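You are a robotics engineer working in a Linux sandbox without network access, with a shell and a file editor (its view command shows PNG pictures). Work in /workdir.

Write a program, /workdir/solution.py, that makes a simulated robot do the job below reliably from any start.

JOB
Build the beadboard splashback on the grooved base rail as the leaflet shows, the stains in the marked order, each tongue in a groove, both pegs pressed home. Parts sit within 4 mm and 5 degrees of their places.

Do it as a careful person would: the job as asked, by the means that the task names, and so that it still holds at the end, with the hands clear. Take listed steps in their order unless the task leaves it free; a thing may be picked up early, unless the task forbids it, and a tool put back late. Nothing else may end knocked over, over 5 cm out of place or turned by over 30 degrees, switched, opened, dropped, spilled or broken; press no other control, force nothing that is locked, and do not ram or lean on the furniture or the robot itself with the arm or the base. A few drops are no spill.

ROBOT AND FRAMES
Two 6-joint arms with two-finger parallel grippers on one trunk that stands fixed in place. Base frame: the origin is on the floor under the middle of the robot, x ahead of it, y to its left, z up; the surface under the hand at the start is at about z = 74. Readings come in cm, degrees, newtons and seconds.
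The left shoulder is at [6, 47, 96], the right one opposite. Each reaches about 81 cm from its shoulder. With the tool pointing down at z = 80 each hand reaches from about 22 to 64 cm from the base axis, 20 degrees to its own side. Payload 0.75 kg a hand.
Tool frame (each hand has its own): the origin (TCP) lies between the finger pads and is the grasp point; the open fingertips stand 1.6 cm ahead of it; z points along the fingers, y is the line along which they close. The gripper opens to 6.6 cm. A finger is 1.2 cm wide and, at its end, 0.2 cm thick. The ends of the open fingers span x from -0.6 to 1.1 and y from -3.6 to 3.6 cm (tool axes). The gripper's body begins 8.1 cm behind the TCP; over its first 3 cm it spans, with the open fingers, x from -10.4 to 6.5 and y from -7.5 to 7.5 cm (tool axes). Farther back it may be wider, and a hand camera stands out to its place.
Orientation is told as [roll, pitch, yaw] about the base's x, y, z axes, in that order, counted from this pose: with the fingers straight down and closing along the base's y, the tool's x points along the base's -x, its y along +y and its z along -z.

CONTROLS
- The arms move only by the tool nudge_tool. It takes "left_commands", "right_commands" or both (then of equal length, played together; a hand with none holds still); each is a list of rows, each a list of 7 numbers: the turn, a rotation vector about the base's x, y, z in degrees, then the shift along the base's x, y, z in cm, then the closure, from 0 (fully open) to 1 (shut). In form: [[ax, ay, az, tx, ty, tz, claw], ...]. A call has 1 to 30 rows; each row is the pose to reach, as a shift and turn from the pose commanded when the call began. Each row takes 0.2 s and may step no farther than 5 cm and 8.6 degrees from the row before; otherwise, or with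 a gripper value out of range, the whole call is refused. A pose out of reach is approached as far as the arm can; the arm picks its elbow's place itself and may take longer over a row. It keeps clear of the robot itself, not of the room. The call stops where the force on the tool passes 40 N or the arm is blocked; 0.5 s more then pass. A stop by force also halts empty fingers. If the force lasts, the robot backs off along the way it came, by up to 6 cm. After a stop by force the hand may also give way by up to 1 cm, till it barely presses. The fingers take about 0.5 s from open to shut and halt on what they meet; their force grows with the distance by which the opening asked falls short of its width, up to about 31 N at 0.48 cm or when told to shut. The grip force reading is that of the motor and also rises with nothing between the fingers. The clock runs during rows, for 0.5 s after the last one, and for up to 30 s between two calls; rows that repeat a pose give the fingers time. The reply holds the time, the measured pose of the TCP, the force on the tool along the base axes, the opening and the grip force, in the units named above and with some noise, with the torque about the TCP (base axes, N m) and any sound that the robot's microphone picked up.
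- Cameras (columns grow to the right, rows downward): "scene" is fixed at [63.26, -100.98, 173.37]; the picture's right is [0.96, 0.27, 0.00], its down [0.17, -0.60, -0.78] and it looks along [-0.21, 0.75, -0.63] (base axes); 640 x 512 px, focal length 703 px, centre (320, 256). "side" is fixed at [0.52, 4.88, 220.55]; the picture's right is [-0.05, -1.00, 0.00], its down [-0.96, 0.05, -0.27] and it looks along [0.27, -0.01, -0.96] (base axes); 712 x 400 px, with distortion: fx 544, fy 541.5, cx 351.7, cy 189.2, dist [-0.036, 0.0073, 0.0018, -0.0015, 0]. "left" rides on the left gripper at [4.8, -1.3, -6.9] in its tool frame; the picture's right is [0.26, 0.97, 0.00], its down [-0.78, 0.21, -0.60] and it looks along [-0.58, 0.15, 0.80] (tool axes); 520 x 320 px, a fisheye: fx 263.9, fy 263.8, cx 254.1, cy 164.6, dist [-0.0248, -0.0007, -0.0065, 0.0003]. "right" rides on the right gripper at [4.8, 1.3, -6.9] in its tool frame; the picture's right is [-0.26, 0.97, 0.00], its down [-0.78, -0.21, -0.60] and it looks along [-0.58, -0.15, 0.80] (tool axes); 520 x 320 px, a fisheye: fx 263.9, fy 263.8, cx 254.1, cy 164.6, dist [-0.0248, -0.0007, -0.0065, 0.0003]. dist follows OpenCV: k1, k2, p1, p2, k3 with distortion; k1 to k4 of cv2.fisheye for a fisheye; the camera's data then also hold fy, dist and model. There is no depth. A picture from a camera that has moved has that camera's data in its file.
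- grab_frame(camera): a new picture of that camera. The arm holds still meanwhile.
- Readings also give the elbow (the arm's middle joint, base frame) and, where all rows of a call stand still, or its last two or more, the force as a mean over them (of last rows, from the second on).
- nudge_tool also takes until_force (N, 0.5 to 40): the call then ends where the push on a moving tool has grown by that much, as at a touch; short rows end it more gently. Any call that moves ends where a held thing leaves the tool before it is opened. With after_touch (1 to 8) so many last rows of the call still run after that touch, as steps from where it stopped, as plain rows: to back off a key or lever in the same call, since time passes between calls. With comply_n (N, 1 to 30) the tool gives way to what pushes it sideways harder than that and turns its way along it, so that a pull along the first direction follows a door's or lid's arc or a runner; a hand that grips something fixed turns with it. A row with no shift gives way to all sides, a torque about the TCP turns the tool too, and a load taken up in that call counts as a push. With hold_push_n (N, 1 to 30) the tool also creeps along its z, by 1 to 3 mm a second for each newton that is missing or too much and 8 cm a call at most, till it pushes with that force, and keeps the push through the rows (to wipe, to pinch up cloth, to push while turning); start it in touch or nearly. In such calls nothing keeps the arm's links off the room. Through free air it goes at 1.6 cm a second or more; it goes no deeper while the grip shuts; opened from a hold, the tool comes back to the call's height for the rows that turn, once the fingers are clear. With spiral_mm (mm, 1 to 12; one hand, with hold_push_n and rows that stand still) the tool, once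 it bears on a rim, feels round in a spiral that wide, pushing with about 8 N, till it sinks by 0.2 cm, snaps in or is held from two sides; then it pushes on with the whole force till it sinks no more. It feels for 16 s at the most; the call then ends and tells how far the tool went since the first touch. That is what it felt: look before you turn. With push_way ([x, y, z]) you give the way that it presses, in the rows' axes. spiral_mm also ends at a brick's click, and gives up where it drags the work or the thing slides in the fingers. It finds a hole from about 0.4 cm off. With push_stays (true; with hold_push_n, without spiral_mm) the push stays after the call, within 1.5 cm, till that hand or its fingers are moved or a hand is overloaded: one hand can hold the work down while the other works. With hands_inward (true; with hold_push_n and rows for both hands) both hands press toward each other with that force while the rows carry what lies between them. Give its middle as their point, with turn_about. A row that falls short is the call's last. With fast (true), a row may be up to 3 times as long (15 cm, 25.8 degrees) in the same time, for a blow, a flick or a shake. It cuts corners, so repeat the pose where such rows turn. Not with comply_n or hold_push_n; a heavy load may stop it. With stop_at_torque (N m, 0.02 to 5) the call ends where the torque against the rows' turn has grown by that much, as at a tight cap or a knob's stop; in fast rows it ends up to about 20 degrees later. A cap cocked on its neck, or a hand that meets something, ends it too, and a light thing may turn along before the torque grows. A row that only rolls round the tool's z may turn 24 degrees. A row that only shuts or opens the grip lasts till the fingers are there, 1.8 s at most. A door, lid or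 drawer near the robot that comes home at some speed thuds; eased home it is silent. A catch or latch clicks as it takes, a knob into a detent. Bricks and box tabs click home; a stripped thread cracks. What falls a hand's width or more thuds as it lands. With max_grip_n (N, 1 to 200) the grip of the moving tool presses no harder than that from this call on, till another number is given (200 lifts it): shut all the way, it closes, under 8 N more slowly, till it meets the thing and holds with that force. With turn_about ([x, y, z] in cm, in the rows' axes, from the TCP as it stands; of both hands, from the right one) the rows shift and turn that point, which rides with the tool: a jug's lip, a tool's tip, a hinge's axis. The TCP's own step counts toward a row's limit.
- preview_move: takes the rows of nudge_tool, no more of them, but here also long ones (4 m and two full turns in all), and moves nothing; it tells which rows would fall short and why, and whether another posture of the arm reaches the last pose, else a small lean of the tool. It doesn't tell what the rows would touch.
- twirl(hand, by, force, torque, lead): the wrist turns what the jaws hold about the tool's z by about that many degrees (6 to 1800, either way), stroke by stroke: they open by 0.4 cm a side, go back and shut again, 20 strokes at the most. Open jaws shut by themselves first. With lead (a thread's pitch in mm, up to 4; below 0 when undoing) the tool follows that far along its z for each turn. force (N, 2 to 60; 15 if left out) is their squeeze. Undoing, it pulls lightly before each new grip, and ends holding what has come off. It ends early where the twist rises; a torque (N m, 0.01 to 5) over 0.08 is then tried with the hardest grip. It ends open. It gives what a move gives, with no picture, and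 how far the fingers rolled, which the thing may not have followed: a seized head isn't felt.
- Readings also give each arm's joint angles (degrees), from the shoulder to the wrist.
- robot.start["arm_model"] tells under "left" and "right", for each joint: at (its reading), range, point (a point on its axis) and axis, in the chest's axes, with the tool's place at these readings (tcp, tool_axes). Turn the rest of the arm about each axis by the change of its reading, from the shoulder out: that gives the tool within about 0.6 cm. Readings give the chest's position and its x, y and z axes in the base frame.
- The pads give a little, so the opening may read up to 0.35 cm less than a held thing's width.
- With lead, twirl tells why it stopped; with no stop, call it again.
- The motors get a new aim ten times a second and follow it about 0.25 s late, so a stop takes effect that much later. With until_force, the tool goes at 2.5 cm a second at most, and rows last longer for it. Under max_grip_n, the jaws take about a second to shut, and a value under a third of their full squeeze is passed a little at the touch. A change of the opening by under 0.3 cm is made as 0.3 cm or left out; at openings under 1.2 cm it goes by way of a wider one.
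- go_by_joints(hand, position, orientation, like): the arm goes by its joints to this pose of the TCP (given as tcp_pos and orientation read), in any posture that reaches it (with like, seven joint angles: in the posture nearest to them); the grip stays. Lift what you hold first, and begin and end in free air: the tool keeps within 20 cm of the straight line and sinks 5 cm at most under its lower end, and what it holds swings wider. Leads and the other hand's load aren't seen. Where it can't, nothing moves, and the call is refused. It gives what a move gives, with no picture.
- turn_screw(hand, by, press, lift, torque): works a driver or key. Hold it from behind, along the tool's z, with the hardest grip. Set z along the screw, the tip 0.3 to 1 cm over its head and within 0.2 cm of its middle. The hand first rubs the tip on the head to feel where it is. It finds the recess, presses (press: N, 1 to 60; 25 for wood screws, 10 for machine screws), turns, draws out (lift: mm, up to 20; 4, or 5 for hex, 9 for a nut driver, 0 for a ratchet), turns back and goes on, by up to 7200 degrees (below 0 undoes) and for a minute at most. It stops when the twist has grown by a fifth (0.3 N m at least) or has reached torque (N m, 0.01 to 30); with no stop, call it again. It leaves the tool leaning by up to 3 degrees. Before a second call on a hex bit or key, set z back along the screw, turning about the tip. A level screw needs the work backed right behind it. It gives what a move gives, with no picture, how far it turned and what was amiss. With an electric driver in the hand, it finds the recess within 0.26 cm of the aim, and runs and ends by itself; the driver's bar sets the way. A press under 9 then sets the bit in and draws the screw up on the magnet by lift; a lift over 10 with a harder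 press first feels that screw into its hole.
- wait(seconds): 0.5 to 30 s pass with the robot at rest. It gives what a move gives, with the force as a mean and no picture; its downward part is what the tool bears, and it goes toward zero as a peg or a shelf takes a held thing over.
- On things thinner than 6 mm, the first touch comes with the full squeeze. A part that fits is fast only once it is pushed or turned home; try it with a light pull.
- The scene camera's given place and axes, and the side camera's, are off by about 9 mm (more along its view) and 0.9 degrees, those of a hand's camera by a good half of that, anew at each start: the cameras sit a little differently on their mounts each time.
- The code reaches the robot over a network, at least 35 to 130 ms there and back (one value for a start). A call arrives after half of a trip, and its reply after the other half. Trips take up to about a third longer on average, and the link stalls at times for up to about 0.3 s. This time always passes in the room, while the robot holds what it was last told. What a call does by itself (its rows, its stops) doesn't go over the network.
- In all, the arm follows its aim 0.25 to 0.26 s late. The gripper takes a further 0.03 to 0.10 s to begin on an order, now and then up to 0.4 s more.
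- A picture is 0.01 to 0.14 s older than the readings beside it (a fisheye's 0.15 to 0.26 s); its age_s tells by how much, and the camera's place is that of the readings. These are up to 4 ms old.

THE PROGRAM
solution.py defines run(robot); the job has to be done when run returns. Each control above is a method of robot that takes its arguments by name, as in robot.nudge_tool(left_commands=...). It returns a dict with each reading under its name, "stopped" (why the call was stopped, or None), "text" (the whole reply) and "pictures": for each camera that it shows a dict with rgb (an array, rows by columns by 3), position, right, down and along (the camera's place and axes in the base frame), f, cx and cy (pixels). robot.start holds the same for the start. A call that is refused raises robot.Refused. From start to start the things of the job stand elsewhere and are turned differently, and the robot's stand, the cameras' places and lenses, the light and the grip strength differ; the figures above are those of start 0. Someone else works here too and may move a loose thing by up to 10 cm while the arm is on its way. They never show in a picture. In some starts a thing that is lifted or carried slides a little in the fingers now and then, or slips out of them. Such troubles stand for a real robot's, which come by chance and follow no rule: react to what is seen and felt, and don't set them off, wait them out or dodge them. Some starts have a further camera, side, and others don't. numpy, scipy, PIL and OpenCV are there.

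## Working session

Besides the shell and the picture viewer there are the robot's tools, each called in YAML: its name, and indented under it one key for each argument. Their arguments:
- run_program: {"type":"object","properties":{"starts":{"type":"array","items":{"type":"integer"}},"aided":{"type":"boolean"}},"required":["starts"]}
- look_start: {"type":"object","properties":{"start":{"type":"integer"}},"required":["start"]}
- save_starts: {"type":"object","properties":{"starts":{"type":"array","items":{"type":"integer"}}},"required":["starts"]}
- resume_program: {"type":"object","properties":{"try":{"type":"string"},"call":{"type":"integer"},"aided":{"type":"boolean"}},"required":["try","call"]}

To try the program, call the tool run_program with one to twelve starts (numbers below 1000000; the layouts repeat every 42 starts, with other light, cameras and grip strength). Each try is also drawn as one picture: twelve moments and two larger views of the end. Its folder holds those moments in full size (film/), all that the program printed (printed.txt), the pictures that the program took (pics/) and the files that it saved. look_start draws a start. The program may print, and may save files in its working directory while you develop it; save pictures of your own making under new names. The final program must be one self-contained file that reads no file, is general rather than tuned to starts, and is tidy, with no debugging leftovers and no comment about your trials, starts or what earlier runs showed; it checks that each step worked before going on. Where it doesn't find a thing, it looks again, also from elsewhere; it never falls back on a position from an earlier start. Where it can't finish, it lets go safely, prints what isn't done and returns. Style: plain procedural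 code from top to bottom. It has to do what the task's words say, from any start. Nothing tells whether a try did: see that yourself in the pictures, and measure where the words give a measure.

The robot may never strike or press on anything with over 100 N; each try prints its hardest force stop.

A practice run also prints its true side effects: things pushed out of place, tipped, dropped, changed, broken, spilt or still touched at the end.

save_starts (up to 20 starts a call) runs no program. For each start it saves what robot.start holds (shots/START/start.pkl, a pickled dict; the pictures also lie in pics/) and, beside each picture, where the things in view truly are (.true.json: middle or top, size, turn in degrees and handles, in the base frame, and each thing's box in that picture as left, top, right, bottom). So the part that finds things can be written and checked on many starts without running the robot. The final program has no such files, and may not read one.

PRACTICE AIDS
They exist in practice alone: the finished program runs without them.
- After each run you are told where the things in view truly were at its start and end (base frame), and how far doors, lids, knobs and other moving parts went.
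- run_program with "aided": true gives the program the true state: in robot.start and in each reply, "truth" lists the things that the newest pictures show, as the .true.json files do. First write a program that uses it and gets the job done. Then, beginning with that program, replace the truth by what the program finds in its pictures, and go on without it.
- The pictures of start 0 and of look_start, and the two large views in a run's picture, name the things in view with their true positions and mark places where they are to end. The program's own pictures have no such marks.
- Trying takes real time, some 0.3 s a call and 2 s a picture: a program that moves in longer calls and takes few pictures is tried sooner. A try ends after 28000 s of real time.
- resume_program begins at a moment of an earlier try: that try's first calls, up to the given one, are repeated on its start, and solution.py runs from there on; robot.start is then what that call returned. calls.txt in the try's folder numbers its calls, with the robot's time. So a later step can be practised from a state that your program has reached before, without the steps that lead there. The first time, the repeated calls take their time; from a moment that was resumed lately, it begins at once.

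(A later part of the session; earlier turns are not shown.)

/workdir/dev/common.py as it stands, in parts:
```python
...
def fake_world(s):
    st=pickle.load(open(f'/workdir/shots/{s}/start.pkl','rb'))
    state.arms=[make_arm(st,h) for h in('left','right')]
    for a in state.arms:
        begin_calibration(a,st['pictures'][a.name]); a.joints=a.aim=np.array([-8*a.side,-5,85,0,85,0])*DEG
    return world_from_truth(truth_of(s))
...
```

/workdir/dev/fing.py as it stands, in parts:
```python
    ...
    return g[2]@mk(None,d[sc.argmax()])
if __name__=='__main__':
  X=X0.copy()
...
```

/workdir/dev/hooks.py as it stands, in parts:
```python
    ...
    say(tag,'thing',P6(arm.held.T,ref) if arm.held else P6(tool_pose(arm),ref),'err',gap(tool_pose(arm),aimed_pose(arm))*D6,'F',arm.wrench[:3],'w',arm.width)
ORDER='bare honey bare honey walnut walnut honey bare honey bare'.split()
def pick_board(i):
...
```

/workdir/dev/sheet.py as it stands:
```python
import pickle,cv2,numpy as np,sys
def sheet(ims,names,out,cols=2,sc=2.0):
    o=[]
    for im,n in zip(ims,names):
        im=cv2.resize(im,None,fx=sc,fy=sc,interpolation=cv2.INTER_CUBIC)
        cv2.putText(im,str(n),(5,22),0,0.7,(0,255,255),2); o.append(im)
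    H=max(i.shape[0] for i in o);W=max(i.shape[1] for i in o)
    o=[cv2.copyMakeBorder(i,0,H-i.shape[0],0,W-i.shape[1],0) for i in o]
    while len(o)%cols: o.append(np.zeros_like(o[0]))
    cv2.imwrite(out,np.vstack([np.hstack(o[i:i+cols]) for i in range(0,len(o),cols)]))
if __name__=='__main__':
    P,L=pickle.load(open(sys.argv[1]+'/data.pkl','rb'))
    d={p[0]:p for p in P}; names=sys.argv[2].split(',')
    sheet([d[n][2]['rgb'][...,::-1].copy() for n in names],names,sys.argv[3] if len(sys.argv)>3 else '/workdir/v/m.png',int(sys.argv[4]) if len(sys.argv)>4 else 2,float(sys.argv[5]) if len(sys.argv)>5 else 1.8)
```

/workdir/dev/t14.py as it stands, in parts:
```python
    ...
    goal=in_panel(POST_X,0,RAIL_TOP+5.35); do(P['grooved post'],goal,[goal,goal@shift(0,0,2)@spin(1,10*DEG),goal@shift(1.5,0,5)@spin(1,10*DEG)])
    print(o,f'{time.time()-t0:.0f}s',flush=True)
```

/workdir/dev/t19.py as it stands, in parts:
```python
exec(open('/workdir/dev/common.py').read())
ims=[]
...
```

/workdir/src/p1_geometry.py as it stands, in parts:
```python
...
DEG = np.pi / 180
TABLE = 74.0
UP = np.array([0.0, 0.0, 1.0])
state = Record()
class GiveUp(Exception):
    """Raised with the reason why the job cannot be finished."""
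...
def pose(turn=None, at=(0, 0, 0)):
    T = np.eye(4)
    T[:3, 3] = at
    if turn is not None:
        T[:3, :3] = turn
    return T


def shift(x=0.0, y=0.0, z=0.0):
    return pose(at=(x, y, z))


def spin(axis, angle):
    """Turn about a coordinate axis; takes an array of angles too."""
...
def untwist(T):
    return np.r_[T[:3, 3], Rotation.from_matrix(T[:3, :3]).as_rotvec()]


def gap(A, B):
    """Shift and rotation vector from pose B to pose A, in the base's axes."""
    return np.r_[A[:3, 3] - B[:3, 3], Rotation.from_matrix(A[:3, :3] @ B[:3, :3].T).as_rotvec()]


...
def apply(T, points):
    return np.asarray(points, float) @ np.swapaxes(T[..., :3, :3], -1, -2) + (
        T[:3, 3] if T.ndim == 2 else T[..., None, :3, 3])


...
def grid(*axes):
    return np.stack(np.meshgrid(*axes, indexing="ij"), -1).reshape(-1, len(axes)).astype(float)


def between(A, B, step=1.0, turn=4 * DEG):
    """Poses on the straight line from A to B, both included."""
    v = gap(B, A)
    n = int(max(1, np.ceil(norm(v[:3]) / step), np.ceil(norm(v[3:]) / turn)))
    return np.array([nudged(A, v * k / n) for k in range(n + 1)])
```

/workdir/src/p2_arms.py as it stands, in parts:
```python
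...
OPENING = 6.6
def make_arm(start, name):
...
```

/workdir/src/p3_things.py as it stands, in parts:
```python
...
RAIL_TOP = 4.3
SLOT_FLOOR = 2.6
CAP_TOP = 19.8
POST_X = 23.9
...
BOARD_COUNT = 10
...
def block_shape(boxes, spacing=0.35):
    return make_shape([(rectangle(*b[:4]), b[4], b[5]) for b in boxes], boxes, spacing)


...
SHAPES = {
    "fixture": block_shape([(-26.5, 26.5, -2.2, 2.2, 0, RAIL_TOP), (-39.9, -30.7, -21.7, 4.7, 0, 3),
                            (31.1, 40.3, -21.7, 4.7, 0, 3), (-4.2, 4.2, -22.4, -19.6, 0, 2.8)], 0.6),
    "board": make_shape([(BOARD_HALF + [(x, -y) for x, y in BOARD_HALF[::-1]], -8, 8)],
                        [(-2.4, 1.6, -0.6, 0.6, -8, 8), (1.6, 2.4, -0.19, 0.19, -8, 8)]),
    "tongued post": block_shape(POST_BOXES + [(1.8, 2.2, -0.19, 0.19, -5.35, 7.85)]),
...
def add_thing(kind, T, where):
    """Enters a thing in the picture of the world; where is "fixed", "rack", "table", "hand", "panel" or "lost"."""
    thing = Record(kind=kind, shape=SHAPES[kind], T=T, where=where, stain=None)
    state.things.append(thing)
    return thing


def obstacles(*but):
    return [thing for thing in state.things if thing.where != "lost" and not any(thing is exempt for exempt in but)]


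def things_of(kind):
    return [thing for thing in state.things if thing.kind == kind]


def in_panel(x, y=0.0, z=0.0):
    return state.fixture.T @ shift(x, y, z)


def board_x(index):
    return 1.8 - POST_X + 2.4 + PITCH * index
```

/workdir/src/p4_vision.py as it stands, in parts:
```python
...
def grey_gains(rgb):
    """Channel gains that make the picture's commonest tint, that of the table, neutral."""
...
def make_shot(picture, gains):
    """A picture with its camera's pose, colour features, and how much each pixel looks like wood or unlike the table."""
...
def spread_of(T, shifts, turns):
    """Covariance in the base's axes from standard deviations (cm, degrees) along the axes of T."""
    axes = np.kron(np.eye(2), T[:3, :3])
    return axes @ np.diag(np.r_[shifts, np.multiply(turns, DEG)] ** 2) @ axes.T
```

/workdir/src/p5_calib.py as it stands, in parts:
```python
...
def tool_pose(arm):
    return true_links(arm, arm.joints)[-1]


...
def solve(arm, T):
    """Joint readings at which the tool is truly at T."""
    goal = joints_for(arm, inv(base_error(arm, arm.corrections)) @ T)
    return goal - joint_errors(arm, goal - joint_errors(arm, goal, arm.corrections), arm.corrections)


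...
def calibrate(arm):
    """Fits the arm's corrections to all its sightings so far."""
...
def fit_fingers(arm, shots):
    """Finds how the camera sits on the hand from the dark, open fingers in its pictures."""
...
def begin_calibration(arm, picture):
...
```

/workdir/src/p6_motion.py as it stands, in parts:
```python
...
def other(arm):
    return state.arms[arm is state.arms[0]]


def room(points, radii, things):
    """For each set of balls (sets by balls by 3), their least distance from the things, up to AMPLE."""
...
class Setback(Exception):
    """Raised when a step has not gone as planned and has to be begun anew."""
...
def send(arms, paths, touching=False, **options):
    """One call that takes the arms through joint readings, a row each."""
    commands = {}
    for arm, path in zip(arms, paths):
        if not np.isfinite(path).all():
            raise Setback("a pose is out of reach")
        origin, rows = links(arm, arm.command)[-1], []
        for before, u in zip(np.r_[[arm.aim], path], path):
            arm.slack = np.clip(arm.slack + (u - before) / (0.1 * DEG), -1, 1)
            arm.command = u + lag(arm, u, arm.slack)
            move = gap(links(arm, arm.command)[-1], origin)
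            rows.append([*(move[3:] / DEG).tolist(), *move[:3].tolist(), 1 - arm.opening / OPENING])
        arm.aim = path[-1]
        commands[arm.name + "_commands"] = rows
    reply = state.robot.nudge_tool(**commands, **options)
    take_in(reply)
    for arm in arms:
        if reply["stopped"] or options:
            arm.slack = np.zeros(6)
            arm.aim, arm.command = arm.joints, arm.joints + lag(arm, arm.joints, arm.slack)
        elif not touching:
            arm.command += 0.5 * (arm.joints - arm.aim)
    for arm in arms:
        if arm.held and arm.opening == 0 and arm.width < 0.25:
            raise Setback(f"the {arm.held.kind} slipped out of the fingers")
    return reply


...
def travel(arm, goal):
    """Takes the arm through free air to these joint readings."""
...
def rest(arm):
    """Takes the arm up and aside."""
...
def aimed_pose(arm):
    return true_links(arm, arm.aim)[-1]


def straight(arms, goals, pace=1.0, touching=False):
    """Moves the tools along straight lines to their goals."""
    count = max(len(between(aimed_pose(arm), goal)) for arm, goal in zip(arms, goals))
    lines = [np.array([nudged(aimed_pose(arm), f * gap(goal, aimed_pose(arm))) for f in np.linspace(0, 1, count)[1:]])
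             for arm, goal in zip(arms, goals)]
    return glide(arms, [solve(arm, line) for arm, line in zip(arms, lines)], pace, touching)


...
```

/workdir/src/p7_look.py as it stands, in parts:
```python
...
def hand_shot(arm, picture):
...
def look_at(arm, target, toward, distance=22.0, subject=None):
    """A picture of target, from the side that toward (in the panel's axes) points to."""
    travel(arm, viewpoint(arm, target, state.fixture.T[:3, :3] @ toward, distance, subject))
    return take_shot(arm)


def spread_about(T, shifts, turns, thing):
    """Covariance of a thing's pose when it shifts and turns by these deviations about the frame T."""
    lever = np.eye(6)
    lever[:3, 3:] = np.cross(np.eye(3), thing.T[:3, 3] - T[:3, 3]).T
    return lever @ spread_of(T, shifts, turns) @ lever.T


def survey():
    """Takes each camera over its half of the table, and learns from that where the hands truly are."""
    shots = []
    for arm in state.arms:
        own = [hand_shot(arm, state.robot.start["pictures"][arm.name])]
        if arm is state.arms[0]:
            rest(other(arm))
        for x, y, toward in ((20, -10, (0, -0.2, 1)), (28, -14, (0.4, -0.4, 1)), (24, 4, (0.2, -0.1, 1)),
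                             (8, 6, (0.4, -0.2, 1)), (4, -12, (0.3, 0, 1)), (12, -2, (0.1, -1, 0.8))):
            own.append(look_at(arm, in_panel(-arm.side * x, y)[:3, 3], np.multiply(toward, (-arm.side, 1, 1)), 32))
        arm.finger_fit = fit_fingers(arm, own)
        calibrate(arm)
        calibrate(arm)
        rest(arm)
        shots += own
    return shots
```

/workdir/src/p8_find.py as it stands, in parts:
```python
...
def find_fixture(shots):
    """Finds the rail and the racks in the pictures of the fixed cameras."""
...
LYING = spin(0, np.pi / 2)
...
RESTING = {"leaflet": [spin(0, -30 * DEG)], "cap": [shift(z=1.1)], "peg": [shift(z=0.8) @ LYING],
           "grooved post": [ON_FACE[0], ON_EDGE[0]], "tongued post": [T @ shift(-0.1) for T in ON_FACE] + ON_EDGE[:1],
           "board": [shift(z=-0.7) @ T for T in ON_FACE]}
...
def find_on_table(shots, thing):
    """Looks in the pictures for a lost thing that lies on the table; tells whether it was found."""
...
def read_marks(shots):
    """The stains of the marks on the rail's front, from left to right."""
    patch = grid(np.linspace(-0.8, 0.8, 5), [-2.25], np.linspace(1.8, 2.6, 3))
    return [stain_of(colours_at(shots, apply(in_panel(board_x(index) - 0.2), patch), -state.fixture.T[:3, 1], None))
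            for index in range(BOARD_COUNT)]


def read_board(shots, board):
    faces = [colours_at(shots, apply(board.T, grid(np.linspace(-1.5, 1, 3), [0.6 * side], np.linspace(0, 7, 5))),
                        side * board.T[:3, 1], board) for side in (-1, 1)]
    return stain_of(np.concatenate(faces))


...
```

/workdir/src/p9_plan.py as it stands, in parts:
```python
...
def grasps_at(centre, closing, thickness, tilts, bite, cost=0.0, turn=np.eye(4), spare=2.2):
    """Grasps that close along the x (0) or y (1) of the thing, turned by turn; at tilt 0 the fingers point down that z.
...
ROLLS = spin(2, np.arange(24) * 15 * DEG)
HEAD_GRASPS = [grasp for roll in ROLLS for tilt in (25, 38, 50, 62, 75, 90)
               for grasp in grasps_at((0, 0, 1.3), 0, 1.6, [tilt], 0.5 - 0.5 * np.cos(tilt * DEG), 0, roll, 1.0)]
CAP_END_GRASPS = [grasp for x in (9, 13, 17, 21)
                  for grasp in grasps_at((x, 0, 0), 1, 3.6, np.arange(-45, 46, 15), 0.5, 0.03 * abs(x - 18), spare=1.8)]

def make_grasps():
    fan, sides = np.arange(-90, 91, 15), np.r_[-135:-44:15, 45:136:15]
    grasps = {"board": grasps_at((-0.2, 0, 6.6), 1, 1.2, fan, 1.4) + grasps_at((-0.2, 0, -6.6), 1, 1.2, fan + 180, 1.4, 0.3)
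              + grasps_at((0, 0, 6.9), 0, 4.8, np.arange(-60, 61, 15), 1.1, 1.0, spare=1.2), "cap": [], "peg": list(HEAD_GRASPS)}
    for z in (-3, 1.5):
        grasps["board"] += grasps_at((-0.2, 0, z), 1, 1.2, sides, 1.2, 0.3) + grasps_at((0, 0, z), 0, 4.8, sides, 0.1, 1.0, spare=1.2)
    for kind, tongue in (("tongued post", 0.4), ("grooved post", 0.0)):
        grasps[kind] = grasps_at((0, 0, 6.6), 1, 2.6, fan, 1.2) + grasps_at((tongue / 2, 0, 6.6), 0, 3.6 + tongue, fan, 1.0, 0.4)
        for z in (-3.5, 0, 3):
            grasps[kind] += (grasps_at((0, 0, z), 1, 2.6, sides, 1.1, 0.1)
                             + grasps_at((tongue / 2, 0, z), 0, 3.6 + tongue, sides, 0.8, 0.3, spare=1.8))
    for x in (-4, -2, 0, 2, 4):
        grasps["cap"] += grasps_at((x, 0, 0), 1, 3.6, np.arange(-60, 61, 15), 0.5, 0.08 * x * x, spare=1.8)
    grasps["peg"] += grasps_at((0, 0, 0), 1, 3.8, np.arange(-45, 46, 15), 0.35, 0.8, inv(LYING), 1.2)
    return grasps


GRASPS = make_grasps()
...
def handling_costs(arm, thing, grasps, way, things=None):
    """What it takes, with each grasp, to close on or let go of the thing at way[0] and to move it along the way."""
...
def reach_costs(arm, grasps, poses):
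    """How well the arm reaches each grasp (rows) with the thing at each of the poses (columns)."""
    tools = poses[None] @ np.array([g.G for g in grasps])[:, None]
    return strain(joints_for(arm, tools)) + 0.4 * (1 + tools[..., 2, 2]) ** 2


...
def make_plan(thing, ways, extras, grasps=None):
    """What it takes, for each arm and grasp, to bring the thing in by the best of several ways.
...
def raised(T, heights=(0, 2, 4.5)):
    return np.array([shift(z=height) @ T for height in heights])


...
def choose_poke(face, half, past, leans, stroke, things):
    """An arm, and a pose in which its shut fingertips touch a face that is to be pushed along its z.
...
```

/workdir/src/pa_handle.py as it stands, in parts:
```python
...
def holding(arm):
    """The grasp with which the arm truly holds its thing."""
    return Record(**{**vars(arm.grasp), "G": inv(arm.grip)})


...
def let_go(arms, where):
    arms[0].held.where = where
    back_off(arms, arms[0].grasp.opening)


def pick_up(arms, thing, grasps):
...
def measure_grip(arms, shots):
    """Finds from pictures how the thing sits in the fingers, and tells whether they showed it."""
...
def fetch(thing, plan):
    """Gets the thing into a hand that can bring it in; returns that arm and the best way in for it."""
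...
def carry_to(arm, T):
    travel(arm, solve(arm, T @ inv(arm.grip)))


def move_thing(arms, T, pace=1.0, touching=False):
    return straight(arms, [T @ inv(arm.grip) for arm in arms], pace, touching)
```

```bash
cd /workdir; cat > src/pb_fit.py <<'E'
# ---------------------------------------------------------------- putting parts in

def off_place(T, goal):
    """How far T is from goal: sideways, in height, and in degrees."""
    v = gap(T, goal)
    return norm(v[:2]), v[2], norm(v[3:]) / DEG


def watch(arm, target, distance=24.0):
    """A picture by the other hand's camera of what this arm works on."""
    return look_at(other(arm), target, (0.5 * arm.side, -0.9, 0.4), distance, arm.held)


def follow(arms, way):
    """Takes the held thing along a way in, and tells whether nothing blocked it."""
    for T in way[-2::-1]:
        reply = move_thing(arms, T, 0.45, touching=True)
        if reply["stopped"] or max(gap(tool_pose(arm) @ arm.grip, T)[2] for arm in arms) > 0.6:
            return False
    return True


def lower_in(arm, way):
    """Brings the held thing in along the way, under the other hand's camera, and lets go of it once it stands."""
    thing = arm.held
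    carry_to(arm, way[-1])
    for aside in (0, 0, 0.12, -0.12):
        own = take_shot(arm)
        if not measure_grip([arm], [own, watch(arm, thing.T[:3, 3] - 3 * UP)]):
            raise Setback(f"the cameras do not show the {thing.kind} in the hand")
        move_thing([arm], way[-1])
        aimed = shift(*aside * state.fixture.T[:3, 1]) @ way
        went = follow([arm], aimed)
        measure_grip([arm], [take_shot(other(arm))])
        sideways, height, turn = off_place(thing.T, way[0])
        if went and height < 0.7 and sideways < 1.2 and turn < 8:
            let_go([arm], "panel")
            return
        straight([arm], [shift(z=way[-1, 2, 3] - thing.T[2, 3]) @ aimed_pose(arm)], 0.7)
    raise Setback(f"the {thing.kind} does not go in")


def inspect(thing, goal, shots):
    """Finds in the pictures how a part stands that should be at goal, and tells how far it is from there."""
    foot = goal @ shift(z=thing.shape.boxes[:, 0, 2].min())
    doubts = [spread_about(foot, (size, 0.05, 0.5 * size), (3 * size, 4 * size, size), thing) for size in (0.25, 0.8)]
    if not refit(shots, thing, doubts):
        thing.where = "lost"
        raise Setback(f"the {thing.kind} is not to be seen in its place")
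    return off_place(thing.T, goal)


def poke(arm, T, way, run_up, press):
    """Comes up to the pose T along way with shut fingers, presses on by press cm, and draws back."""
    arm.opening = 0
    travel(arm, solve(arm, shift(*-run_up * way) @ T))
    straight([arm], [shift(*-0.8 * way) @ T], 0.7, touching=True)
    straight([arm], [shift(*press * way) @ T], 0.3, touching=True)
    straight([arm], [shift(*-2.5 * way) @ T])


def press_down(thing, point, press):
    """Presses on a level face of the thing with a fingertip; returns the arm that did."""
    arm, T = choose_poke(shift(*point) @ spin(0, np.pi), (0.6, 0.6), 0, (0, 15, 30, 45), 3, obstacles(thing))
    poke(arm, T, -UP, 3, press)
    return arm


def stand_post(post, side):
    """Stands a post in its mortise; the second one leans out as it goes in, to take the last tongue from below."""
    goal = in_panel(side * POST_X, 0, RAIL_TOP + 5.45)
    stations = ((0, -0.2, 0), (0, 2.4, 0), (0, 3.9, 0), (0, 6.5, 0)) if side < 0 else (
        (0, -0.2, 0), (0, 1, 0), (-0.1, 2.1, 0), (0, 2.2, 6), (0, 3.9, 6), (1.0, 6.5, 6))
    way = np.array([goal @ shift(x, 0, height - 8.85) @ spin(1, lean * DEG) @ shift(z=8.85) for x, height, lean in stations])
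    arm, way = fetch(post, make_plan(post, [way], [0]))
    lower_in(arm, way)
    post.T = goal
    sideways, height, turn = inspect(post, goal, [take_shot(other(arm))])
    if sideways > 0.4 or height > 0.3 or turn > 3:
        raise Setback(f"the {post.kind} does not stand upright in its mortise")
    post.T = goal


def stands_in_slot(board):
    T = inv(state.fixture.T) @ board.T
    return board.where == "panel" and abs(T[1, 3]) < 0.7 and T[2, 3] < SLOT_FLOOR + 8.9 and T[2, 2] > 0.98


def set_board(board, index):
    """Stands the board in the rail's slot, clear of the last one, and pushes it low down onto that one's tongue."""
    goal = in_panel(board_x(index), 0, SLOT_FLOOR + 8)
    along = state.fixture.T[:3, 0]
    if not stands_in_slot(board):
        gaps = [1.4] + [space for space in (3, 6, 10, 15) if board_x(index) + space < 21.5]
        ways = [np.array([goal @ shift(space + x, 0, height) for x, height in ((0, -0.1), (0, 0.9), (0, 2.3), (1, 5))])
                for space in gaps]
        lower_in(*fetch(board, make_plan(board, ways, 0.15 * np.array(gaps))))
    for press in (0.5, 0.8, 1.1):
        run_up = max(gap(board.T, goal)[:3] @ along, 0) + 1.8
        face = in_panel(board_x(index) + 2.4, 0, RAIL_TOP + 1.7) @ spin(1, -np.pi / 2)
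        pushed = Record(T=goal @ shift(-0.6), shape=board.shape)
        arm, T = choose_poke(face, (1.2, 0.25), 0.7, (0, 20, 35, 50, 65), run_up, obstacles(board) + [pushed])
        poke(arm, T, -along, run_up, press)
        board.T = goal
        rest(arm)
        seen = look_at(arm, goal[:3, 3], (0.1, -1, 0.45), 22, board)
        sideways, height, turn = inspect(board, goal, [seen])
        if sideways < 0.25 and height < 0.3 and turn < 2:
            board.T = goal
            return
    raise Setback("a board does not go onto the tongue")


def cap_grasps(cap, way, things):
    """A grasp near its own end of the cap for each arm, for taking it along the way, and their cost."""
    grasps, total = [], 0
    for arm in state.arms:
        end = spin(2, np.pi * (arm.side * way[0, 1, 0] < 0))
        choice = [Record(**{**vars(g), "G": end @ g.G}) for g in CAP_END_GRASPS]
        costs = handling_costs(arm, cap, choice, way, things) + handling_costs(arm, cap, choice, way[:-3:-1], things)
        grasps.append(choice[costs.argmin()])
        total += costs.min()
    return grasps, total


def cap_way(T):
    """The cap's poses from T, straight up and over the panel, down to its place."""
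    goal = in_panel(0, 0, CAP_TOP - 1.1)
    goal = goal @ spin(2, np.pi * (T[:3, 0] @ goal[:3, 0] < 0))
    over = shift(z=3.5) @ goal
    up = shift(z=over[2, 3] - T[2, 3]) @ T
    return np.r_[between(T, up, 6), between(up, over, 6), [goal]]


def put_cap(cap):
    """Lifts the cap with both hands and lowers its groove over the posts and the boards."""
    arms = state.arms
    if np.isinf(cap_grasps(cap, cap_way(cap.T), obstacles(cap))[1]):
        park_cap(cap)
    grasps, _ = cap_grasps(cap, cap_way(cap.T), obstacles(cap))
    for arm in arms:
        rest(arm)
    pick_up(arms, cap, grasps)
    over, goal = cap_way(cap.T)[-2:]
    move_thing(arms, shift(z=over[2, 3] - cap.T[2, 3]) @ cap.T, 2)
    for aside in (0, 0.15, -0.15, 0.3, -0.3):
        move_thing(arms, over, 1.5)
        refit([take_shot(arm) for arm in arms], cap, [spread_of(cap.T, (size, 0.15, size), (1, 2 * size, 0.3)) for size in (0.3, 0.8)])
        for arm in arms:
            arm.grip = inv(tool_pose(arm)) @ cap.T
        if follow(arms, shift(*aside * goal[:3, 1]) @ raised(goal, (-0.3, 0.3, 1.5, 3.5))):
            break
    move_thing(arms, goal, 0.4, touching=True)
    let_go(arms, "panel")
    cap.T = goal
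    for _ in range(3):
        inspect(cap, goal, [look_at(arm, in_panel(-20 * arm.side, 0, CAP_TOP)[:3, 3], (-0.3 * arm.side, -1, 0.4), 20, cap)
                            for arm in arms])
        ends = apply(cap.T, [(-20, 0, 1.1), (20, 0, 1.1)])
        if ends[:, 2].max() < TABLE + CAP_TOP + 0.25 and off_place(cap.T, goal)[0] < 0.35:
            return
        press_down(cap, ends[ends[:, 2].argmax()], 1.5)
    raise Setback("the cap does not sit down on the posts")


def hole_of(arm):
    return in_panel(-arm.side * POST_X, 0, CAP_TOP)


def peg_costs(arm, peg, T, things):
    """For each grasp of the head: what it takes the arm to pick the peg up at T and to bring it into its own hole."""
    inserting = handling_costs(arm, peg, HEAD_GRASPS, raised(hole_of(arm), (0.2, 3.4)), things)
    return handling_costs(arm, peg, HEAD_GRASPS, raised(T), things) + np.tile(inserting.reshape(len(ROLLS), -1).min(0), len(ROLLS))


def start_peg(peg, arm):
    """Picks the peg up by its head and sets it into the arm's own hole."""
    if arm.held is not peg:
        if peg_costs(arm, peg, peg.T, obstacles(peg)).min() > 4:
            park_peg(peg, arm)
        costs = peg_costs(arm, peg, peg.T, obstacles(peg))
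        if np.isinf(costs.min()):
            raise Setback("no grasp brings the peg to its hole")
        rest(other(arm))
        pick_up([arm], peg, [HEAD_GRASPS[costs.argmin()]])
    hole = hole_of(arm)
    ways = [raised(hole @ roll, (0.2, 3.4)) for roll in ROLLS]
    way = ways[np.argmin([handling_costs(arm, peg, [holding(arm)], way)[0] for way in ways])]
    carry_to(arm, way[-1])
    shots = [take_shot(arm), look_at(other(arm), hole[:3, 3] + UP, (arm.side, -0.5, 0.6), 16, peg)]
    measure_grip([arm], shots)
    seen = find_hole(shots, hole)
    goal = pose(way[0, :3, :3], (hole if seen is None else seen)[:3, 3] - 0.7 * UP)
    move_thing([arm], shift(z=3) @ goal, 0.4)
    if not follow([arm], raised(goal, (0.9, 1.7, 3))):
        send([arm], [np.repeat(arm.aim[None], 3, 0)], hold_push_n=8, spiral_mm=4, push_way=[0, 0, -1])
    measure_grip([arm], [take_shot(arm), take_shot(other(arm))])
    sideways, height, turn = off_place(peg.T, goal)
    if sideways > 0.5 or height > 1.7 or turn > 12:
        straight([arm], [shift(z=4) @ aimed_pose(arm)], 0.7)
        raise Setback("the peg misses its hole")
    let_go([arm], "panel")
    peg.T = shift(z=max(height, 0)) @ goal


def set_peg(peg, arm):
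    """Sets the peg into the arm's own hole and presses it home."""
    if peg.where != "panel":
        start_peg(peg, arm)
    home = shift(z=TABLE + CAP_TOP - 0.7 - peg.T[2, 3]) @ peg.T
    for press in (1.2, 1.6, 2.0):
        press_down(peg, apply(home, [0, 0, 1.9]), press)
        peg.T = home
        _, height, _ = inspect(peg, home, [look_at(arm, home[:3, 3] + UP, (0, -1, 0.2), 13, peg)])
        if height < 0.15:
            return
    raise Setback("a peg does not go home")


# ---------------------------------------------------------------- laying things ready

def once_built(thing):
    """What will be in the way of handling the thing when the panel stands."""
    return [t for t in obstacles(thing) if t.kind in ("fixture", "leaflet", "peg") and t.where != "panel"] + [
        Record(T=state.fixture.T, shape=SHAPES["panel"])]


def spots_for(thing, places, margin):
    """The thing as it lies, moved to those places (x, y, degrees turned) where it is margin cm clear of all else."""
    poses = spin(2, places[:, 2] * DEG) @ pose(thing.T[:3, :3])
    poses[:, :3, 3] = apply(state.fixture.T, np.c_[places[:, :2], np.full(len(places), thing.T[2, 3] - TABLE)])
    points = apply(poses, thing.shape.skin)
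    return poses[room(points, np.zeros(points.shape[1]), obstacles(thing)) > margin]


def pickable(thing, things):
    """The grasps with which one arm or the other can pick the thing up."""
    costs = np.min([handling_costs(arm, thing, GRASPS[thing.kind], raised(thing.T), things) for arm in state.arms], 0)
    return [grasp for grasp, cost in zip(GRASPS[thing.kind], costs) if np.isfinite(cost)]


def lay_down(thing, spots, costs):
    """Moves a thing that lies on the table to the best of these spots."""
    grasps = pickable(thing, obstacles(thing))
    if not grasps or not len(spots):
        raise Setback(f"the {thing.kind} cannot be laid ready")
    picks = [handling_costs(arm, thing, grasps, raised(thing.T))[:, None] + reach_costs(arm, grasps, spots) for arm in state.arms]
    best = np.argsort(costs + np.min(picks, (0, 1)))[:25]
    arm, way = fetch(thing, make_plan(thing, [raised(T) for T in spots[best]], costs[best], grasps))
    carry_to(arm, way[-1])
    measure_grip([arm], [take_shot(arm)])
    move_thing([arm], way[-1])
    move_thing([arm], way[0], 0.7, touching=True)
    let_go([arm], "table")
    thing.T = way[0]
    if not refit([take_shot(arm)], thing, [spread_of(np.eye(4), (0.3, 0.3, 0.02), (0.1, 0.1, 2))]):
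        raise Setback(f"the {thing.kind} is not where it was laid")


def park_cap(cap):
    """Lays the cap in front of the rail, where both hands can take it beside the standing panel."""
    askew = (gap(cap_way(cap.T)[-1], cap.T)[5] / DEG)
    spots = spots_for(cap, grid((-3, 0, 3), np.arange(-16, -9, 1.0), askew + np.arange(-8, 9, 2)), 0.6)
    lay_down(cap, spots, np.array([min(cap_grasps(cap, cap_way(T), once_built(cap))[1], 20) for T in spots]))


def park_peg(peg, arm):
    """Lays the peg in front of the rail, if it can where this arm will take it for its hole."""
    spots = spots_for(peg, grid(np.arange(-24, 25, 4), np.arange(-24, -8, 2.5), np.arange(0, 360, 30)), 2.2)
    upright = [g for g in HEAD_GRASPS if (peg.T @ g.G)[2, 2] < -0.5 and abs((peg.T @ g.G)[2, 1]) < 0.14 and g.G[2, 2] < -0.5]
    near_panel = np.maximum(0, 12 + apply(inv(state.fixture.T), spots[:, :3, 3])[:, 1])
    lay_down(peg, spots, np.minimum(reach_costs(arm, upright, spots).min(0), 6) + 0.2 * near_panel)


E
cat > src/pc_main.py <<'E'
# ---------------------------------------------------------------- the job

def settle_groove(thing):
    """Looks at a narrow side of a lying post or board, and turns its pose over if the groove is not where it has it."""
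    side = -np.sign(thing.T[:3, 0] @ (1, 0, -2))
    toward = state.fixture.T[:3, :3].T @ (side * thing.T[:3, 0] + UP)
    for arm in sorted(state.arms, key=lambda arm: -arm.side * thing.T[1, 3]):
        shade = groove_shade(look_at(arm, thing.T[:3, 3], toward, 17, thing), thing, side)
        if shade is not None:
            if (shade > 0.2) != (side < 0):
                thing.T = thing.T @ spin(2, np.pi)
            return


def search(thing, shots=()):
    """Finds a lost thing: in the pictures given, else around where it was last seen, else all over the table."""
    last = thing.T[:3, 3] * (1, 1, 0) + TABLE * UP
    found = bool(shots) and find_on_table(shots, thing)
    if not found and not shots:
        arm = state.arms[int(last[1] < 0)]
        rest(other(arm))
        found = find_on_table([look_at(arm, last, toward, 30) for toward in ((-0.6, -0.3, 1), (0.6, -0.3, 1), (0, 0.3, 1))], thing)
    if not found and not find_on_table(look_over_table(), thing):
        raise GiveUp(f"the {thing.kind} is nowhere to be seen")
    if thing.kind in ("grooved post", "board"):
        settle_groove(thing)


def recover(thing):
    """After a setback: frees the hands of what they do not hold firmly, and has the thing looked for if need be."""
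    holders = [arm for arm in state.arms if arm.held]
    if any(abs(arm.width - arm.grasp.thickness + 0.1) > 0.5 for arm in holders):
        holders[0].held.where = "lost"
        for arm in holders:
            arm.held = None
    for arm in state.arms:
        if not arm.held:
            set_fingers([arm], max(arm.opening, 3))
            rest(arm)
    if thing.where == "table":
        thing.where = "lost"


def attempt(action, thing, *details):
    """Does one step of the job with a thing, beginning it anew after a setback."""
    for tried in range(6):
        try:
            if tried:
                recover(thing)
            if thing.where == "lost":
                search(thing)
            return action(thing, *details)
        except (Setback, state.robot.Refused) as setback:
            reason = str(setback)
    raise GiveUp(reason)


def take_stock():
    """Finds everything on the table, and returns the stains that the rail's marks ask for."""
    pictures = state.robot.start["pictures"]
    find_fixture([make_shot(pictures[name], grey_gains(pictures[name]["rgb"])) for name in ("scene", "side") if name in pictures])
    shots = survey()
    for kind in ("leaflet", "cap", "tongued post", "grooved post", "peg", "peg"):
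        find_on_table(shots, add_thing(kind, in_panel(0, -12), "lost"))
    for board in things_of("board"):
        board.stain = read_board(shots, board)
    marks = read_marks(shots)
    for thing in state.things:
        if thing.where == "lost":
            search(thing, shots)
    settle_groove(things_of("grooved post")[0])
    return marks


def next_board(stain, index):
    """The board of this stain that is handiest for this place: from the rack on its side, from the front."""
    boards = [board for board in things_of("board") if board.where == "rack" and board.stain == stain]
    if not boards:
        raise GiveUp(f"there is no {stain} board left")
    return min(boards, key=lambda board: abs(board.T[1, 3] - in_panel(board_x(index))[1, 3]) + board.T[0, 3])


def ready_cap(cap):
    if cap_grasps(cap, cap_way(cap.T), once_built(cap))[1] > 8:
        park_cap(cap)


def ready_peg(peg, arm):
    later = once_built(peg)
    if min(handling_costs(each, peg, GRASPS["peg"], raised(peg.T), later).min() for each in state.arms) > 2 \
            or (inv(state.fixture.T) @ peg.T)[1, 3] > 0:
        park_peg(peg, arm)


def build(open_steps):
    """Builds the splashback in the leaflet's order, striking each step off the list once it is checked."""
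    marks = take_stock()
    cap = things_of("cap")[0]
    pegs = list(zip(sorted(things_of("peg"), key=lambda peg: -peg.T[1, 3]), state.arms))
    attempt(ready_cap, cap)
    for peg, arm in pegs:
        attempt(ready_peg, peg, arm)
    attempt(stand_post, things_of("tongued post")[0], -1)
    open_steps.pop(0)
    for index, stain in enumerate(marks):
        attempt(set_board, next_board(stain, index), index)
        open_steps.pop(0)
    attempt(stand_post, things_of("grooved post")[0], 1)
    open_steps.pop(0)
    attempt(put_cap, cap)
    open_steps.pop(0)
    for peg, arm in pegs:
        attempt(set_peg, peg, arm)
        open_steps.pop(0)


def run(robot):
    state.robot = robot
    state.arms = [make_arm(robot.start, name) for name in ("left", "right")]
    for arm in state.arms:
        begin_calibration(arm, robot.start["pictures"][arm.name])
    open_steps = ["left post", *(f"board {n + 1}" for n in range(BOARD_COUNT)), "right post", "cap", "left peg", "right peg"]
    try:
        build(open_steps)
        print("The splashback is built.")
    except (GiveUp, Setback, robot.Refused) as reason:
        print(f"Not done: {', '.join(open_steps)} ({reason}).")
    for arm in state.arms:
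        rest(arm)
E
python3 - <<'E'
s=open('/workdir/src/p7_look.py').read()
s=s[:s.index('def survey')]+'''def look_over_half(arm):
    """Pictures of the arm's half of the table, from above and from the front."""
    rest(other(arm))
    views = ((20, -10, (0, -0.2, 1)), (28, -14, (0.4, -0.4, 1)), (24, 4, (0.2, -0.1, 1)),
             (8, 6, (0.4, -0.2, 1)), (4, -12, (0.3, 0, 1)), (12, -2, (0.1, -1, 0.8)))
    arm.opening = OPENING
    return [look_at(arm, in_panel(-arm.side * x, y)[:3, 3], np.multiply(toward, (-arm.side, 1, 1)), 32) for x, y, toward in views]


def look_over_table():
    return [shot for arm in state.arms for shot in look_over_half(arm)]


def survey():
    """Takes each camera over its half of the table, and learns from that where the hands truly are."""
    firsts = [hand_shot(arm, state.robot.start["pictures"][arm.name]) for arm in state.arms]
    shots = []
    for arm, first in zip(state.arms, firsts):
        own = [first] + look_over_half(arm)
        arm.finger_fit = fit_fingers(arm, own)
        calibrate(arm)
        calibrate(arm)
        shots += own
    return shots


'''
open('/workdir/src/p7_look.py','w').write(s)
E
cat > dev/mock.py <<'E'
exec(open('/workdir/dev/common.py').read())
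import os
LOG=[]; N=Record(calls=0,shots=0)
def send(arms,paths,touching=False,**o):
    N.calls+=1
    for a,p in zip(arms,paths):
        if not np.isfinite(p).all(): raise Setback('a pose is out of reach')
        assert len(p)<=30
        a.joints=a.aim=p[-1]
        a.width=a.opening if a.opening>0 else (a.want if a.want else 0)
        if a.opening>0: a.want=None
    for a in state.arms:
        if a.held: a.held.T=tool_pose(a)@a.grip
    return {'stopped':None}
_close=close_on
def close_on(arms,thing,grasps,d):
    global set_fingers
    sf=set_fingers
    def f(ar,o):
        for a,g in zip(arms,grasps): a.want=g.thickness-.1
        sf(ar,o)
    set_fingers=f
    try: _close(arms,thing,grasps,d)
    finally: set_fingers=sf
    LOG.append(''.join(a.name[0] for a in arms))
def take_shot(arm): N.shots+=1; return None
def refit(*a,**k): return 1
def find_hole(*a): return None
def groove_shade(s,t,side): return 1 if side<0 else 0
def search(thing,shots=()): thing.where='table'
def take_stock(): return 'bare honey bare honey walnut walnut honey bare honey bare'.split()
_rec=recover
def recover(t): LOG.append('!'+str(LAST[0])[:45]+'!'); _rec(t)
LAST=[None]
def wrap(name):
    f=globals()[name]
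    def g(*a,**k):
        LOG.append({'stand_post':'|P','set_board':'|','put_cap':'|C','set_peg':'|G','park_cap':'parkC','park_peg':'parkG'}[name])
        try: return f(*a,**k)
        except Setback as e: LAST[0]=e; raise
    globals()[name]=g
for n in('stand_post','set_board','put_cap','set_peg','park_cap','park_peg'): wrap(n)
_li=lower_in
def lower_in(arm,way):
    if arm.held.kind=='board':
        g=((inv(state.fixture.T)@way[0])[0,3]-board_x(sum(b.where=='panel' for b in things_of('board'))))
        if g>2: LOG.append(f'g{g:.0f}')
    _li(arm,way)
class R: Refused=KeyError
def peg_axis_fix(s):
    rs=np.random.default_rng(s+int(os.environ.get('SEED',0)))
    for p in things_of('peg'): p.T=shift(*p.T[:3,3])@spin(2,rs.uniform(0,6.28))@LYING
    l=[x for x in truth_of(s) if x['name']=='leaflet']
    for c in('scene','left','right'):
        l+=[x for x in json.load(open(f'/workdir/shots/{s}/pics/000_{c}.true.json'))['things'] if x['name']=='leaflet']
    if l: add_thing('leaflet',shift(*l[0]['centre'][:2],74)@spin(2,l[0]['yaw']*DEG)@shift(y=-9.65)@RESTING['leaflet'][0],'table')
def all_truth(s):
    out=[]
    for c in('side','scene','left','right'):
        for x in json.load(open(f'/workdir/shots/{s}/pics/000_{c}.true.json'))['things']:
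            if not any(y['centre']==x['centre'] for y in out): out.append(x)
    return out
truth_of=all_truth
if __name__=='__main__':
  for s in map(int,sys.argv[1:]):
    d=fake_world(s); peg_axis_fix(s); state.robot=R; LOG.clear(); N.calls=N.shots=0; t0=time.time()
    for a in state.arms: a.want=None
    steps=list(range(15))
    try: build(steps); r='OK'
    except (GiveUp,Setback) as e: r=f'FAIL {steps[:1]} {e}'
    print(s,d,r,' '.join(LOG).replace(' |','|').replace('| ','|')[:330],N.calls,N.shots,f'{time.time()-t0:.0f}s',flush=True)
E
export OMP_NUM_THREADS=1 OPENBLAS_NUM_THREADS=1; (timeout 500 python3 dev/mock.py 0 2 & timeout 500 python3 dev/mock.py 6 20; wait) 2>&1 | tail -30
```

```text
6 (0, 0) FAIL [0] the cap cannot be laid ready parkC !the cap cannot be laid ready! parkC !the cap cannot be laid ready! parkC !the cap cannot be laid ready! parkC !the cap cannot be laid ready! parkC !the cap cannot be laid ready! parkC 10 0 3s
0 (0, 0) FAIL [2] the left arm finds no free way parkC r parkG l parkG r|P r l|l|l !the left arm finds no free way! !the left arm finds no free way! !the left arm finds no free way! !the left arm finds no free way! !the left arm finds no free way! 101 25 43s
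20 (10, 10) FAIL [4] no fingertip reaches the place to push parkC l parkG l|P l r l|l|l|l|r l g3 !no fingertip reaches the place to push!|!no fingertip reaches the place to push!|!no fingertip reaches the place to push!|!no fingertip reaches the place to push!|!no fingertip reaches the place to push!| 151 36 44s
2 (10, -10) FAIL [0] the peg cannot be laid ready parkC r parkG !the peg cannot be laid ready! parkG !the peg cannot be laid ready! parkG !the peg cannot be laid ready! parkG !the peg cannot be laid ready! parkG !the peg cannot be laid ready! parkG 21 3 6s
```

```bash
cd /workdir; cat > dev/t20.py <<'E'
__name__='x'; exec(open('/workdir/dev/mock.py').read())
for s in range(42):
    d=fake_world(s); peg_axis_fix(s); cap=things_of('cap')[0]; P=inv(state.fixture.T)
    later=once_built(cap); later[-1]=Record(T=state.fixture.T,shape=block_shape([(-25.7,25.7,-1.3,1.3,0,18.6)],5))
    o=f"{s} {d} cap {untwist(P@cap.T)[[0,1,5]]*[1,1,1/DEG]} {cap_grasps(cap,cap_way(cap.T),once_built(cap))[1]:.1f} {cap_grasps(cap,cap_way(cap.T),later)[1]:.1f} n{len(pickable(cap,obstacles(cap)))}"
    for p in things_of('peg'): o+=f" | {(P@p.T)[:2,3]} n{len(pickable(p,obstacles(p)))}"
    print(o)
E
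export OMP_NUM_THREADS=1 OPENBLAS_NUM_THREADS=1; python3 dev/t20.py | sed 's/  */ /g'
```

```text
0 (0, 0) cap [ -0. -12. 0.] inf 2.7 n50 | [-7.7 -4.3] n3 | [12.2 -5.9] n2
1 (5, 5) cap [ 2.4 -7. 3. ] inf inf n13 | [3.6 4.5] n0 | [-21.4 -18.2] n16
2 (10, -10) cap [ -2.5 -10. -2. ] inf inf n27 | [4.7 4.7] n0 | [ 5.2 -3.9] n0
3 (0, 0) cap [ -1.2 -12.6 2. ] inf 2.7 n50 | [ 2.7 -5.8] n6 | [-5.5 7.4] n0
4 (0, -5) cap [ 0. -12. 0.] inf 2.7 n50 | [-7.1 -5.9] n9 | [ -3. -17.2] n6
5 (5, 5) cap [ -1.9 -13.1 -4. ] inf 2.9 n50 | [-9.6 7.8] n0 | [26.1 5.5] n0
6 (0, 0) cap [-13.7 11.1 171. ] inf inf n0 | [-25.9 -9. ] n0 | [19.4 12.3] n0
7 (5, 5) cap [ -2.1 -10.9 2. ] inf 2.9 n45 | [-13.4 9.1] n2 | [ 20.7 -18. ] n10
8 (5, 5) cap [ 1.3 -11.4 4. ] inf 3.6 n46 | [-4.7 13. ] n0 | [3.1 3.7] n0
9 (5, 5) cap [ 4.3 -14.3 -3. ] inf 2.9 n50 | [ 15.6 -26. ] n7 | [ 0.3 -6.4] n3
10 (5, -10) cap [ 1.9 -10.5 4. ] inf inf n46 | [-5.7 8.9] n0 | [ 29.2 -18.7] n1
11 (5, 5) cap [-2. -8.4 5. ] inf inf n34 | [-24.7 9. ] n3 | [-9.3 8.6] n0
12 (5, 10) cap [ 1.1 -13.5 3. ] inf 3.0 n48 | [-2.5 -6.2] n2 | [ 14.3 -25.6] n12
13 (5, 5) cap [ 1.2 -11.2 -8. ] inf inf n49 | [ 9.1 -3.3] n1 | [ 30.7 -23.4] n1
14 (5, 5) cap [-3.9 -8.7 -2. ] inf inf n38 | [ -2.1 -24. ] n9 | [-6.3 11.9] n0
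15 (0, -10) cap [14. 14.1 5. ] inf inf n0 | [ 21.7 -11.8] n13 | [ 5.1 -10.3] n16
16 (5, 5) cap [ 2.8 -10.9 1. ] inf 2.8 n47 | [-14.9 -5.5] n9 | [ 10.1 -18.1] n16
17 (5, 5) cap [ -2. -14.2 2. ] inf 2.9 n50 | [-9.1 3.3] n0 | [-30.4 -25.2] n5
18 (5, 5) cap [ -1.2 -11.6 4. ] inf 3.4 n45 | [10.3 -4.2] n0 | [ 11.5 -26.5] n19
19 (5, 5) cap [ 1.5 -13. 4. ] inf 2.9 n50 | [0.2 4.6] n0 | [-27. -5.5] n6
20 (10, 10) cap [ -0.8 -14.4 180. ] inf inf n38 | [-28. -25.6] n7 | [-16.7 -8.2] n8
21 (5, -10) cap [ -0.4 -10.6 -2. ] inf 3.8 n41 | [ -1.3 -17. ] n0 | [22.9 8. ] n8
22 (0, -5) cap [ 16.4 12.6 172. ] inf inf n18 | [-14.6 6.6] n0 | [-18.6 -18.2] n15
23 (0, -5) cap [ -1.5 -14.2 -177. ] inf 2.7 n50 | [ 9. -7.4] n11 | [8.4 7.2] n0
24 (10, 5) cap [ -1.6 -12.6 -4. ] inf 3.8 n35 | [-12.1 7.4] n0 | [16.8 -6.2] n6
25 (5, -10) cap [ -0.8 -12.5 1. ] inf 3.1 n47 | [3.5 4.3] n0 | [-8.2 6.2] n0
26 (0, 10) cap [-12. 12.6 -1. ] inf inf n10 | [-22.5 3.9] n3 | [-16.8 3.8] n7
27 (0, 5) cap [ 1.8 -7.5 -3. ] inf inf n47 | [-28.4 -12.4] n2 | [-9.5 14.2] n3
28 (5, -5) cap [ 0.5 -14.6 -3. ] inf 3.0 n50 | [11.1 3.4] n0 | [ 0.3 -7. ] n9
29 (0, -5) cap [ -2. -13.7 5. ] inf 2.7 n50 | [-6.5 -5.7] n4 | [ 7. 11.] n0
30 (5, -5) cap [18.6 11. 4. ] inf inf n0 | [-16.4 -3.9] n0 | [-20.8 -9.6] n8
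31 (5, 5) cap [ -2.4 -14.9 -2. ] inf 3.0 n50 | [ 0.1 10. ] n0 | [-2.2 -6.3] n6
32 (10, 10) cap [ 1.2 -10.9 -173. ] inf inf n27 | [-18.9 8.9] n0 | [ -2.9 -25.4] n14
33 (5, 0) cap [ -2.9 -8.4 -175. ] inf inf n39 | [11.4 9.2] n0 | [ 26.8 -16.4] n3
34 (5, 5) cap [ 2.8 -13.2 5. ] inf 2.9 n50 | [-22.3 -5.7] n10 | [14.4 11.3] n0
35 (5, 5) cap [ -3.5 -13.7 1. ] inf 2.9 n48 | [-9.7 -7.6] n10 | [ 27.3 -23.8] n13
36 (5, 5) cap [ 1.4 -10.1 -2. ] inf inf n43 | [5.4 6.9] n0 | [15.5 7.4] n0
37 (5, 5) cap [ 1. -10.7 2. ] inf 3.2 n44 | [-28.5 -8.2] n3 | [ 7.6 -16.8] n11
38 (5, 5) cap [ 1.3 -10.8 -10. ] inf inf n46 | [-4. 3.5] n0 | [-9.9 3.7] n0
39 (5, -5) cap [ 2.5 -9.9 172. ] inf inf n36 | [ -1.8 -26.3] n19 | [ 21. -25.7] n17
40 (5, 5) cap [ -0.4 -14.3 3. ] inf 2.9 n50 | [-24. -7.1] n8 | [ 3.5 -6.8] n8
41 (0, 10) cap [-13.2 12.1 176. ] inf inf n14 | [-24.8 -8.3] n8 | [-8.5 5.1] n0
```

```bash
cd /workdir; python3 - <<'E'
def sub(f,a,b,n=1):
    s=open(f).read(); assert a in s,(f,a); open(f,'w').write(s.replace(a,b) if n==0 else s.replace(a,b,n))
s=open('src/p9_plan.py').read()
a=s.index('CAP_END_GRASPS'); b=s.index('def make_grasps')
s=s[:a]+'''CAP_END_GRASPS = [grasp for x in (9, 13, 17, 21, 24.5)
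                  for grasp in grasps_at((x, 0, 0), 1, 3.6, np.arange(-40, 41, 10), 0.5, 0.03 * abs(x - 18), spare=1.8)]


def down_to_table(grasp, up, depth):
    """The grasp, moved along its fingers till the lower fingertip is just over a table that lies depth under the thing."""
    tips = apply(grasp.G, grid([-0.6, 0.9], np.array([-1, 1]) * (grasp.opening / 2 + 0.25), [1.6]))
    grasp.G = grasp.G @ shift(z=((tips @ up).min() + depth - 0.03) / -(grasp.G[:3, 2] @ up))
    return grasp


'''+s[b:]
a=s.index('    for x in (-4, -2, 0, 2, 4)'); b=s.index('    return grasps\n')
s=s[:a]+'''    for x, roll in grid((-4, -2, 0, 2, 4), (-16, -8, 0, 8, 16)):
        grasps["cap"] += [down_to_table(grasp, UP, 0.9) for grasp in grasps_at(
            (x, 0, 0), 1, 3.6, np.arange(-40, 41, 10), 0.5, 0.08 * x * x + 0.07 * abs(roll), spin(0, roll * DEG), 1.6)]
    for askew, roll in grid((-30, -15, 0, 15, 30), (-20, -10, 0, 10, 20)):
        turn, cost = inv(LYING) @ spin(2, askew * DEG), 0.04 * abs(askew) + 0.04 * abs(roll)
        found = grasps_at((0, 0, 1.3), 0, 1.7, np.arange(-40, 41, 10), 0.5, cost, turn @ spin(1, roll * DEG), 1.0 + abs(askew) / 50)
        if askew == 0 and abs(roll) < 15:
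            found += grasps_at((0, 0, 0), 1, 3.8, np.arange(-40, 41, 10), 0.5, cost + 0.8, turn @ spin(0, roll * DEG), 1.0)
        grasps["peg"] += [down_to_table(grasp, (0, 1, 0), 0.8) for grasp in found]
'''+s[b:]
s=s.replace('"cap": [], "peg": list(HEAD_GRASPS)}','"cap": [], "peg": []}')
open('src/p9_plan.py','w').write(s)
sub('src/pb_fit.py','Record(T=state.fixture.T, shape=SHAPES["panel"])','Record(T=in_panel(0, 0, -2.3 * (thing.kind == "cap")), shape=SHAPES["panel"])')
sub('src/pb_fit.py','(0, 20, 35, 50, 65)','(0, 20, 35, 50, 65, 80, 95)')
E
cat > dev/t20.py <<'E'
__name__='x'; exec(open('/workdir/dev/mock.py').read())
for s in range(int(sys.argv[1]),42,2):
    d=fake_world(s); peg_axis_fix(s); cap=things_of('cap')[0]; P=inv(state.fixture.T)
    o=f"{s} {d} cap {cap_grasps(cap,cap_way(cap.T),once_built(cap))[1]:.1f} n{len(pickable(cap,obstacles(cap)))}"
    for p in things_of('peg'):
        r=''
        for a in range(0,360,30):
            p.T=shift(*p.T[:3,3])@spin(2,(a-90)*DEG)@LYING
            if room(apply(p.T,p.shape.skin)[None],np.zeros(len(p.shape.skin)),obstacles(p))[0]<.1: r+='_'; continue
            c=min(handling_costs(x,p,GRASPS['peg'],raised(p.T)).min() for x in state.arms); r+=str(min(9,int(c))) if np.isfinite(c) else 'X'
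        if 'X' in r: o+=f" | {(P@p.T)[:2,3]} {r}"
    print(o)
E
export OMP_NUM_THREADS=1 OPENBLAS_NUM_THREADS=1; (python3 dev/t20.py 0 & python3 dev/t20.py 1; wait) | sed 's/  */ /g' | sort -n
```

```text
0 (0, 0) cap 1.5 n353
1 (5, 5) cap inf n160 | [3.6 4.5] XXXXXXXXXXXX
2 (10, -10) cap inf n221 | [4.7 4.7] XXXXXX33XXXX | [ 5.2 -3.9] __22X___X22_
3 (0, 0) cap 1.5 n355
4 (0, -5) cap 1.6 n352
5 (5, 5) cap 2.5 n342 | [26.1 5.5] XX2322222XXX
6 (0, 0) cap inf n55
7 (5, 5) cap inf n312
8 (5, 5) cap 3.0 n316 | [-4.7 13. ] XXXXXXXXXX24 | [3.1 3.7] ___XX___XX__
9 (5, 5) cap 2.6 n342
10 (5, -10) cap 4.2 n330 | [-5.7 8.9] XX4XXXXXXXXX
11 (5, 5) cap inf n263
12 (5, 10) cap 2.7 n325
13 (5, 5) cap inf n323
14 (5, 5) cap inf n277 | [ -2.1 -24. ] __12X___X22_ | [-6.3 11.9] X3X44343X323
15 (0, -10) cap inf n102
16 (5, 5) cap 2.5 n321
17 (5, 5) cap 2.5 n338 | [-9.1 3.3] ___X_____X__
18 (5, 5) cap inf n309
19 (5, 5) cap 2.5 n336 | [0.2 4.6] XXXXXXXXXXXX
20 (10, 10) cap 5.7 n276
21 (5, -10) cap 2.9 n309
22 (0, -5) cap inf n120
23 (0, -5) cap 1.6 n356
24 (10, 5) cap 4.6 n264 | [-12.1 7.4] 34X3XXX343X3
25 (5, -10) cap 2.9 n332 | [3.5 4.3] XXXXX312XXXX | [-8.2 6.2] XXXXXXXXXXXX
26 (0, 10) cap inf n105 | [-22.5 3.9] __X22___22X_ | [-16.8 3.8] __X12___21X_
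27 (0, 5) cap inf n244
28 (5, -5) cap 2.6 n323 | [11.1 3.4] ___X_____X__
29 (0, -5) cap 1.6 n358
30 (5, -5) cap inf n50 | [-16.4 -3.9] __22X___X22_
31 (5, 5) cap 2.5 n295 | [ 0.1 10. ] XXXXXXXXXXXX
32 (10, 10) cap inf n226
33 (5, 0) cap inf n258
34 (5, 5) cap 2.5 n336 | [14.4 11.3] 3423X34423X3
35 (5, 5) cap 2.5 n331
36 (5, 5) cap inf n308 | [5.4 6.9] XXXXXXXXXXXX
37 (5, 5) cap 3.0 n311
38 (5, 5) cap inf n314 | [-4. 3.5] ___XX___XX__ | [-9.9 3.7] ___XX___XX__
39 (5, -5) cap inf n276
40 (5, 5) cap 2.5 n337
41 (0, 10) cap inf n122
```

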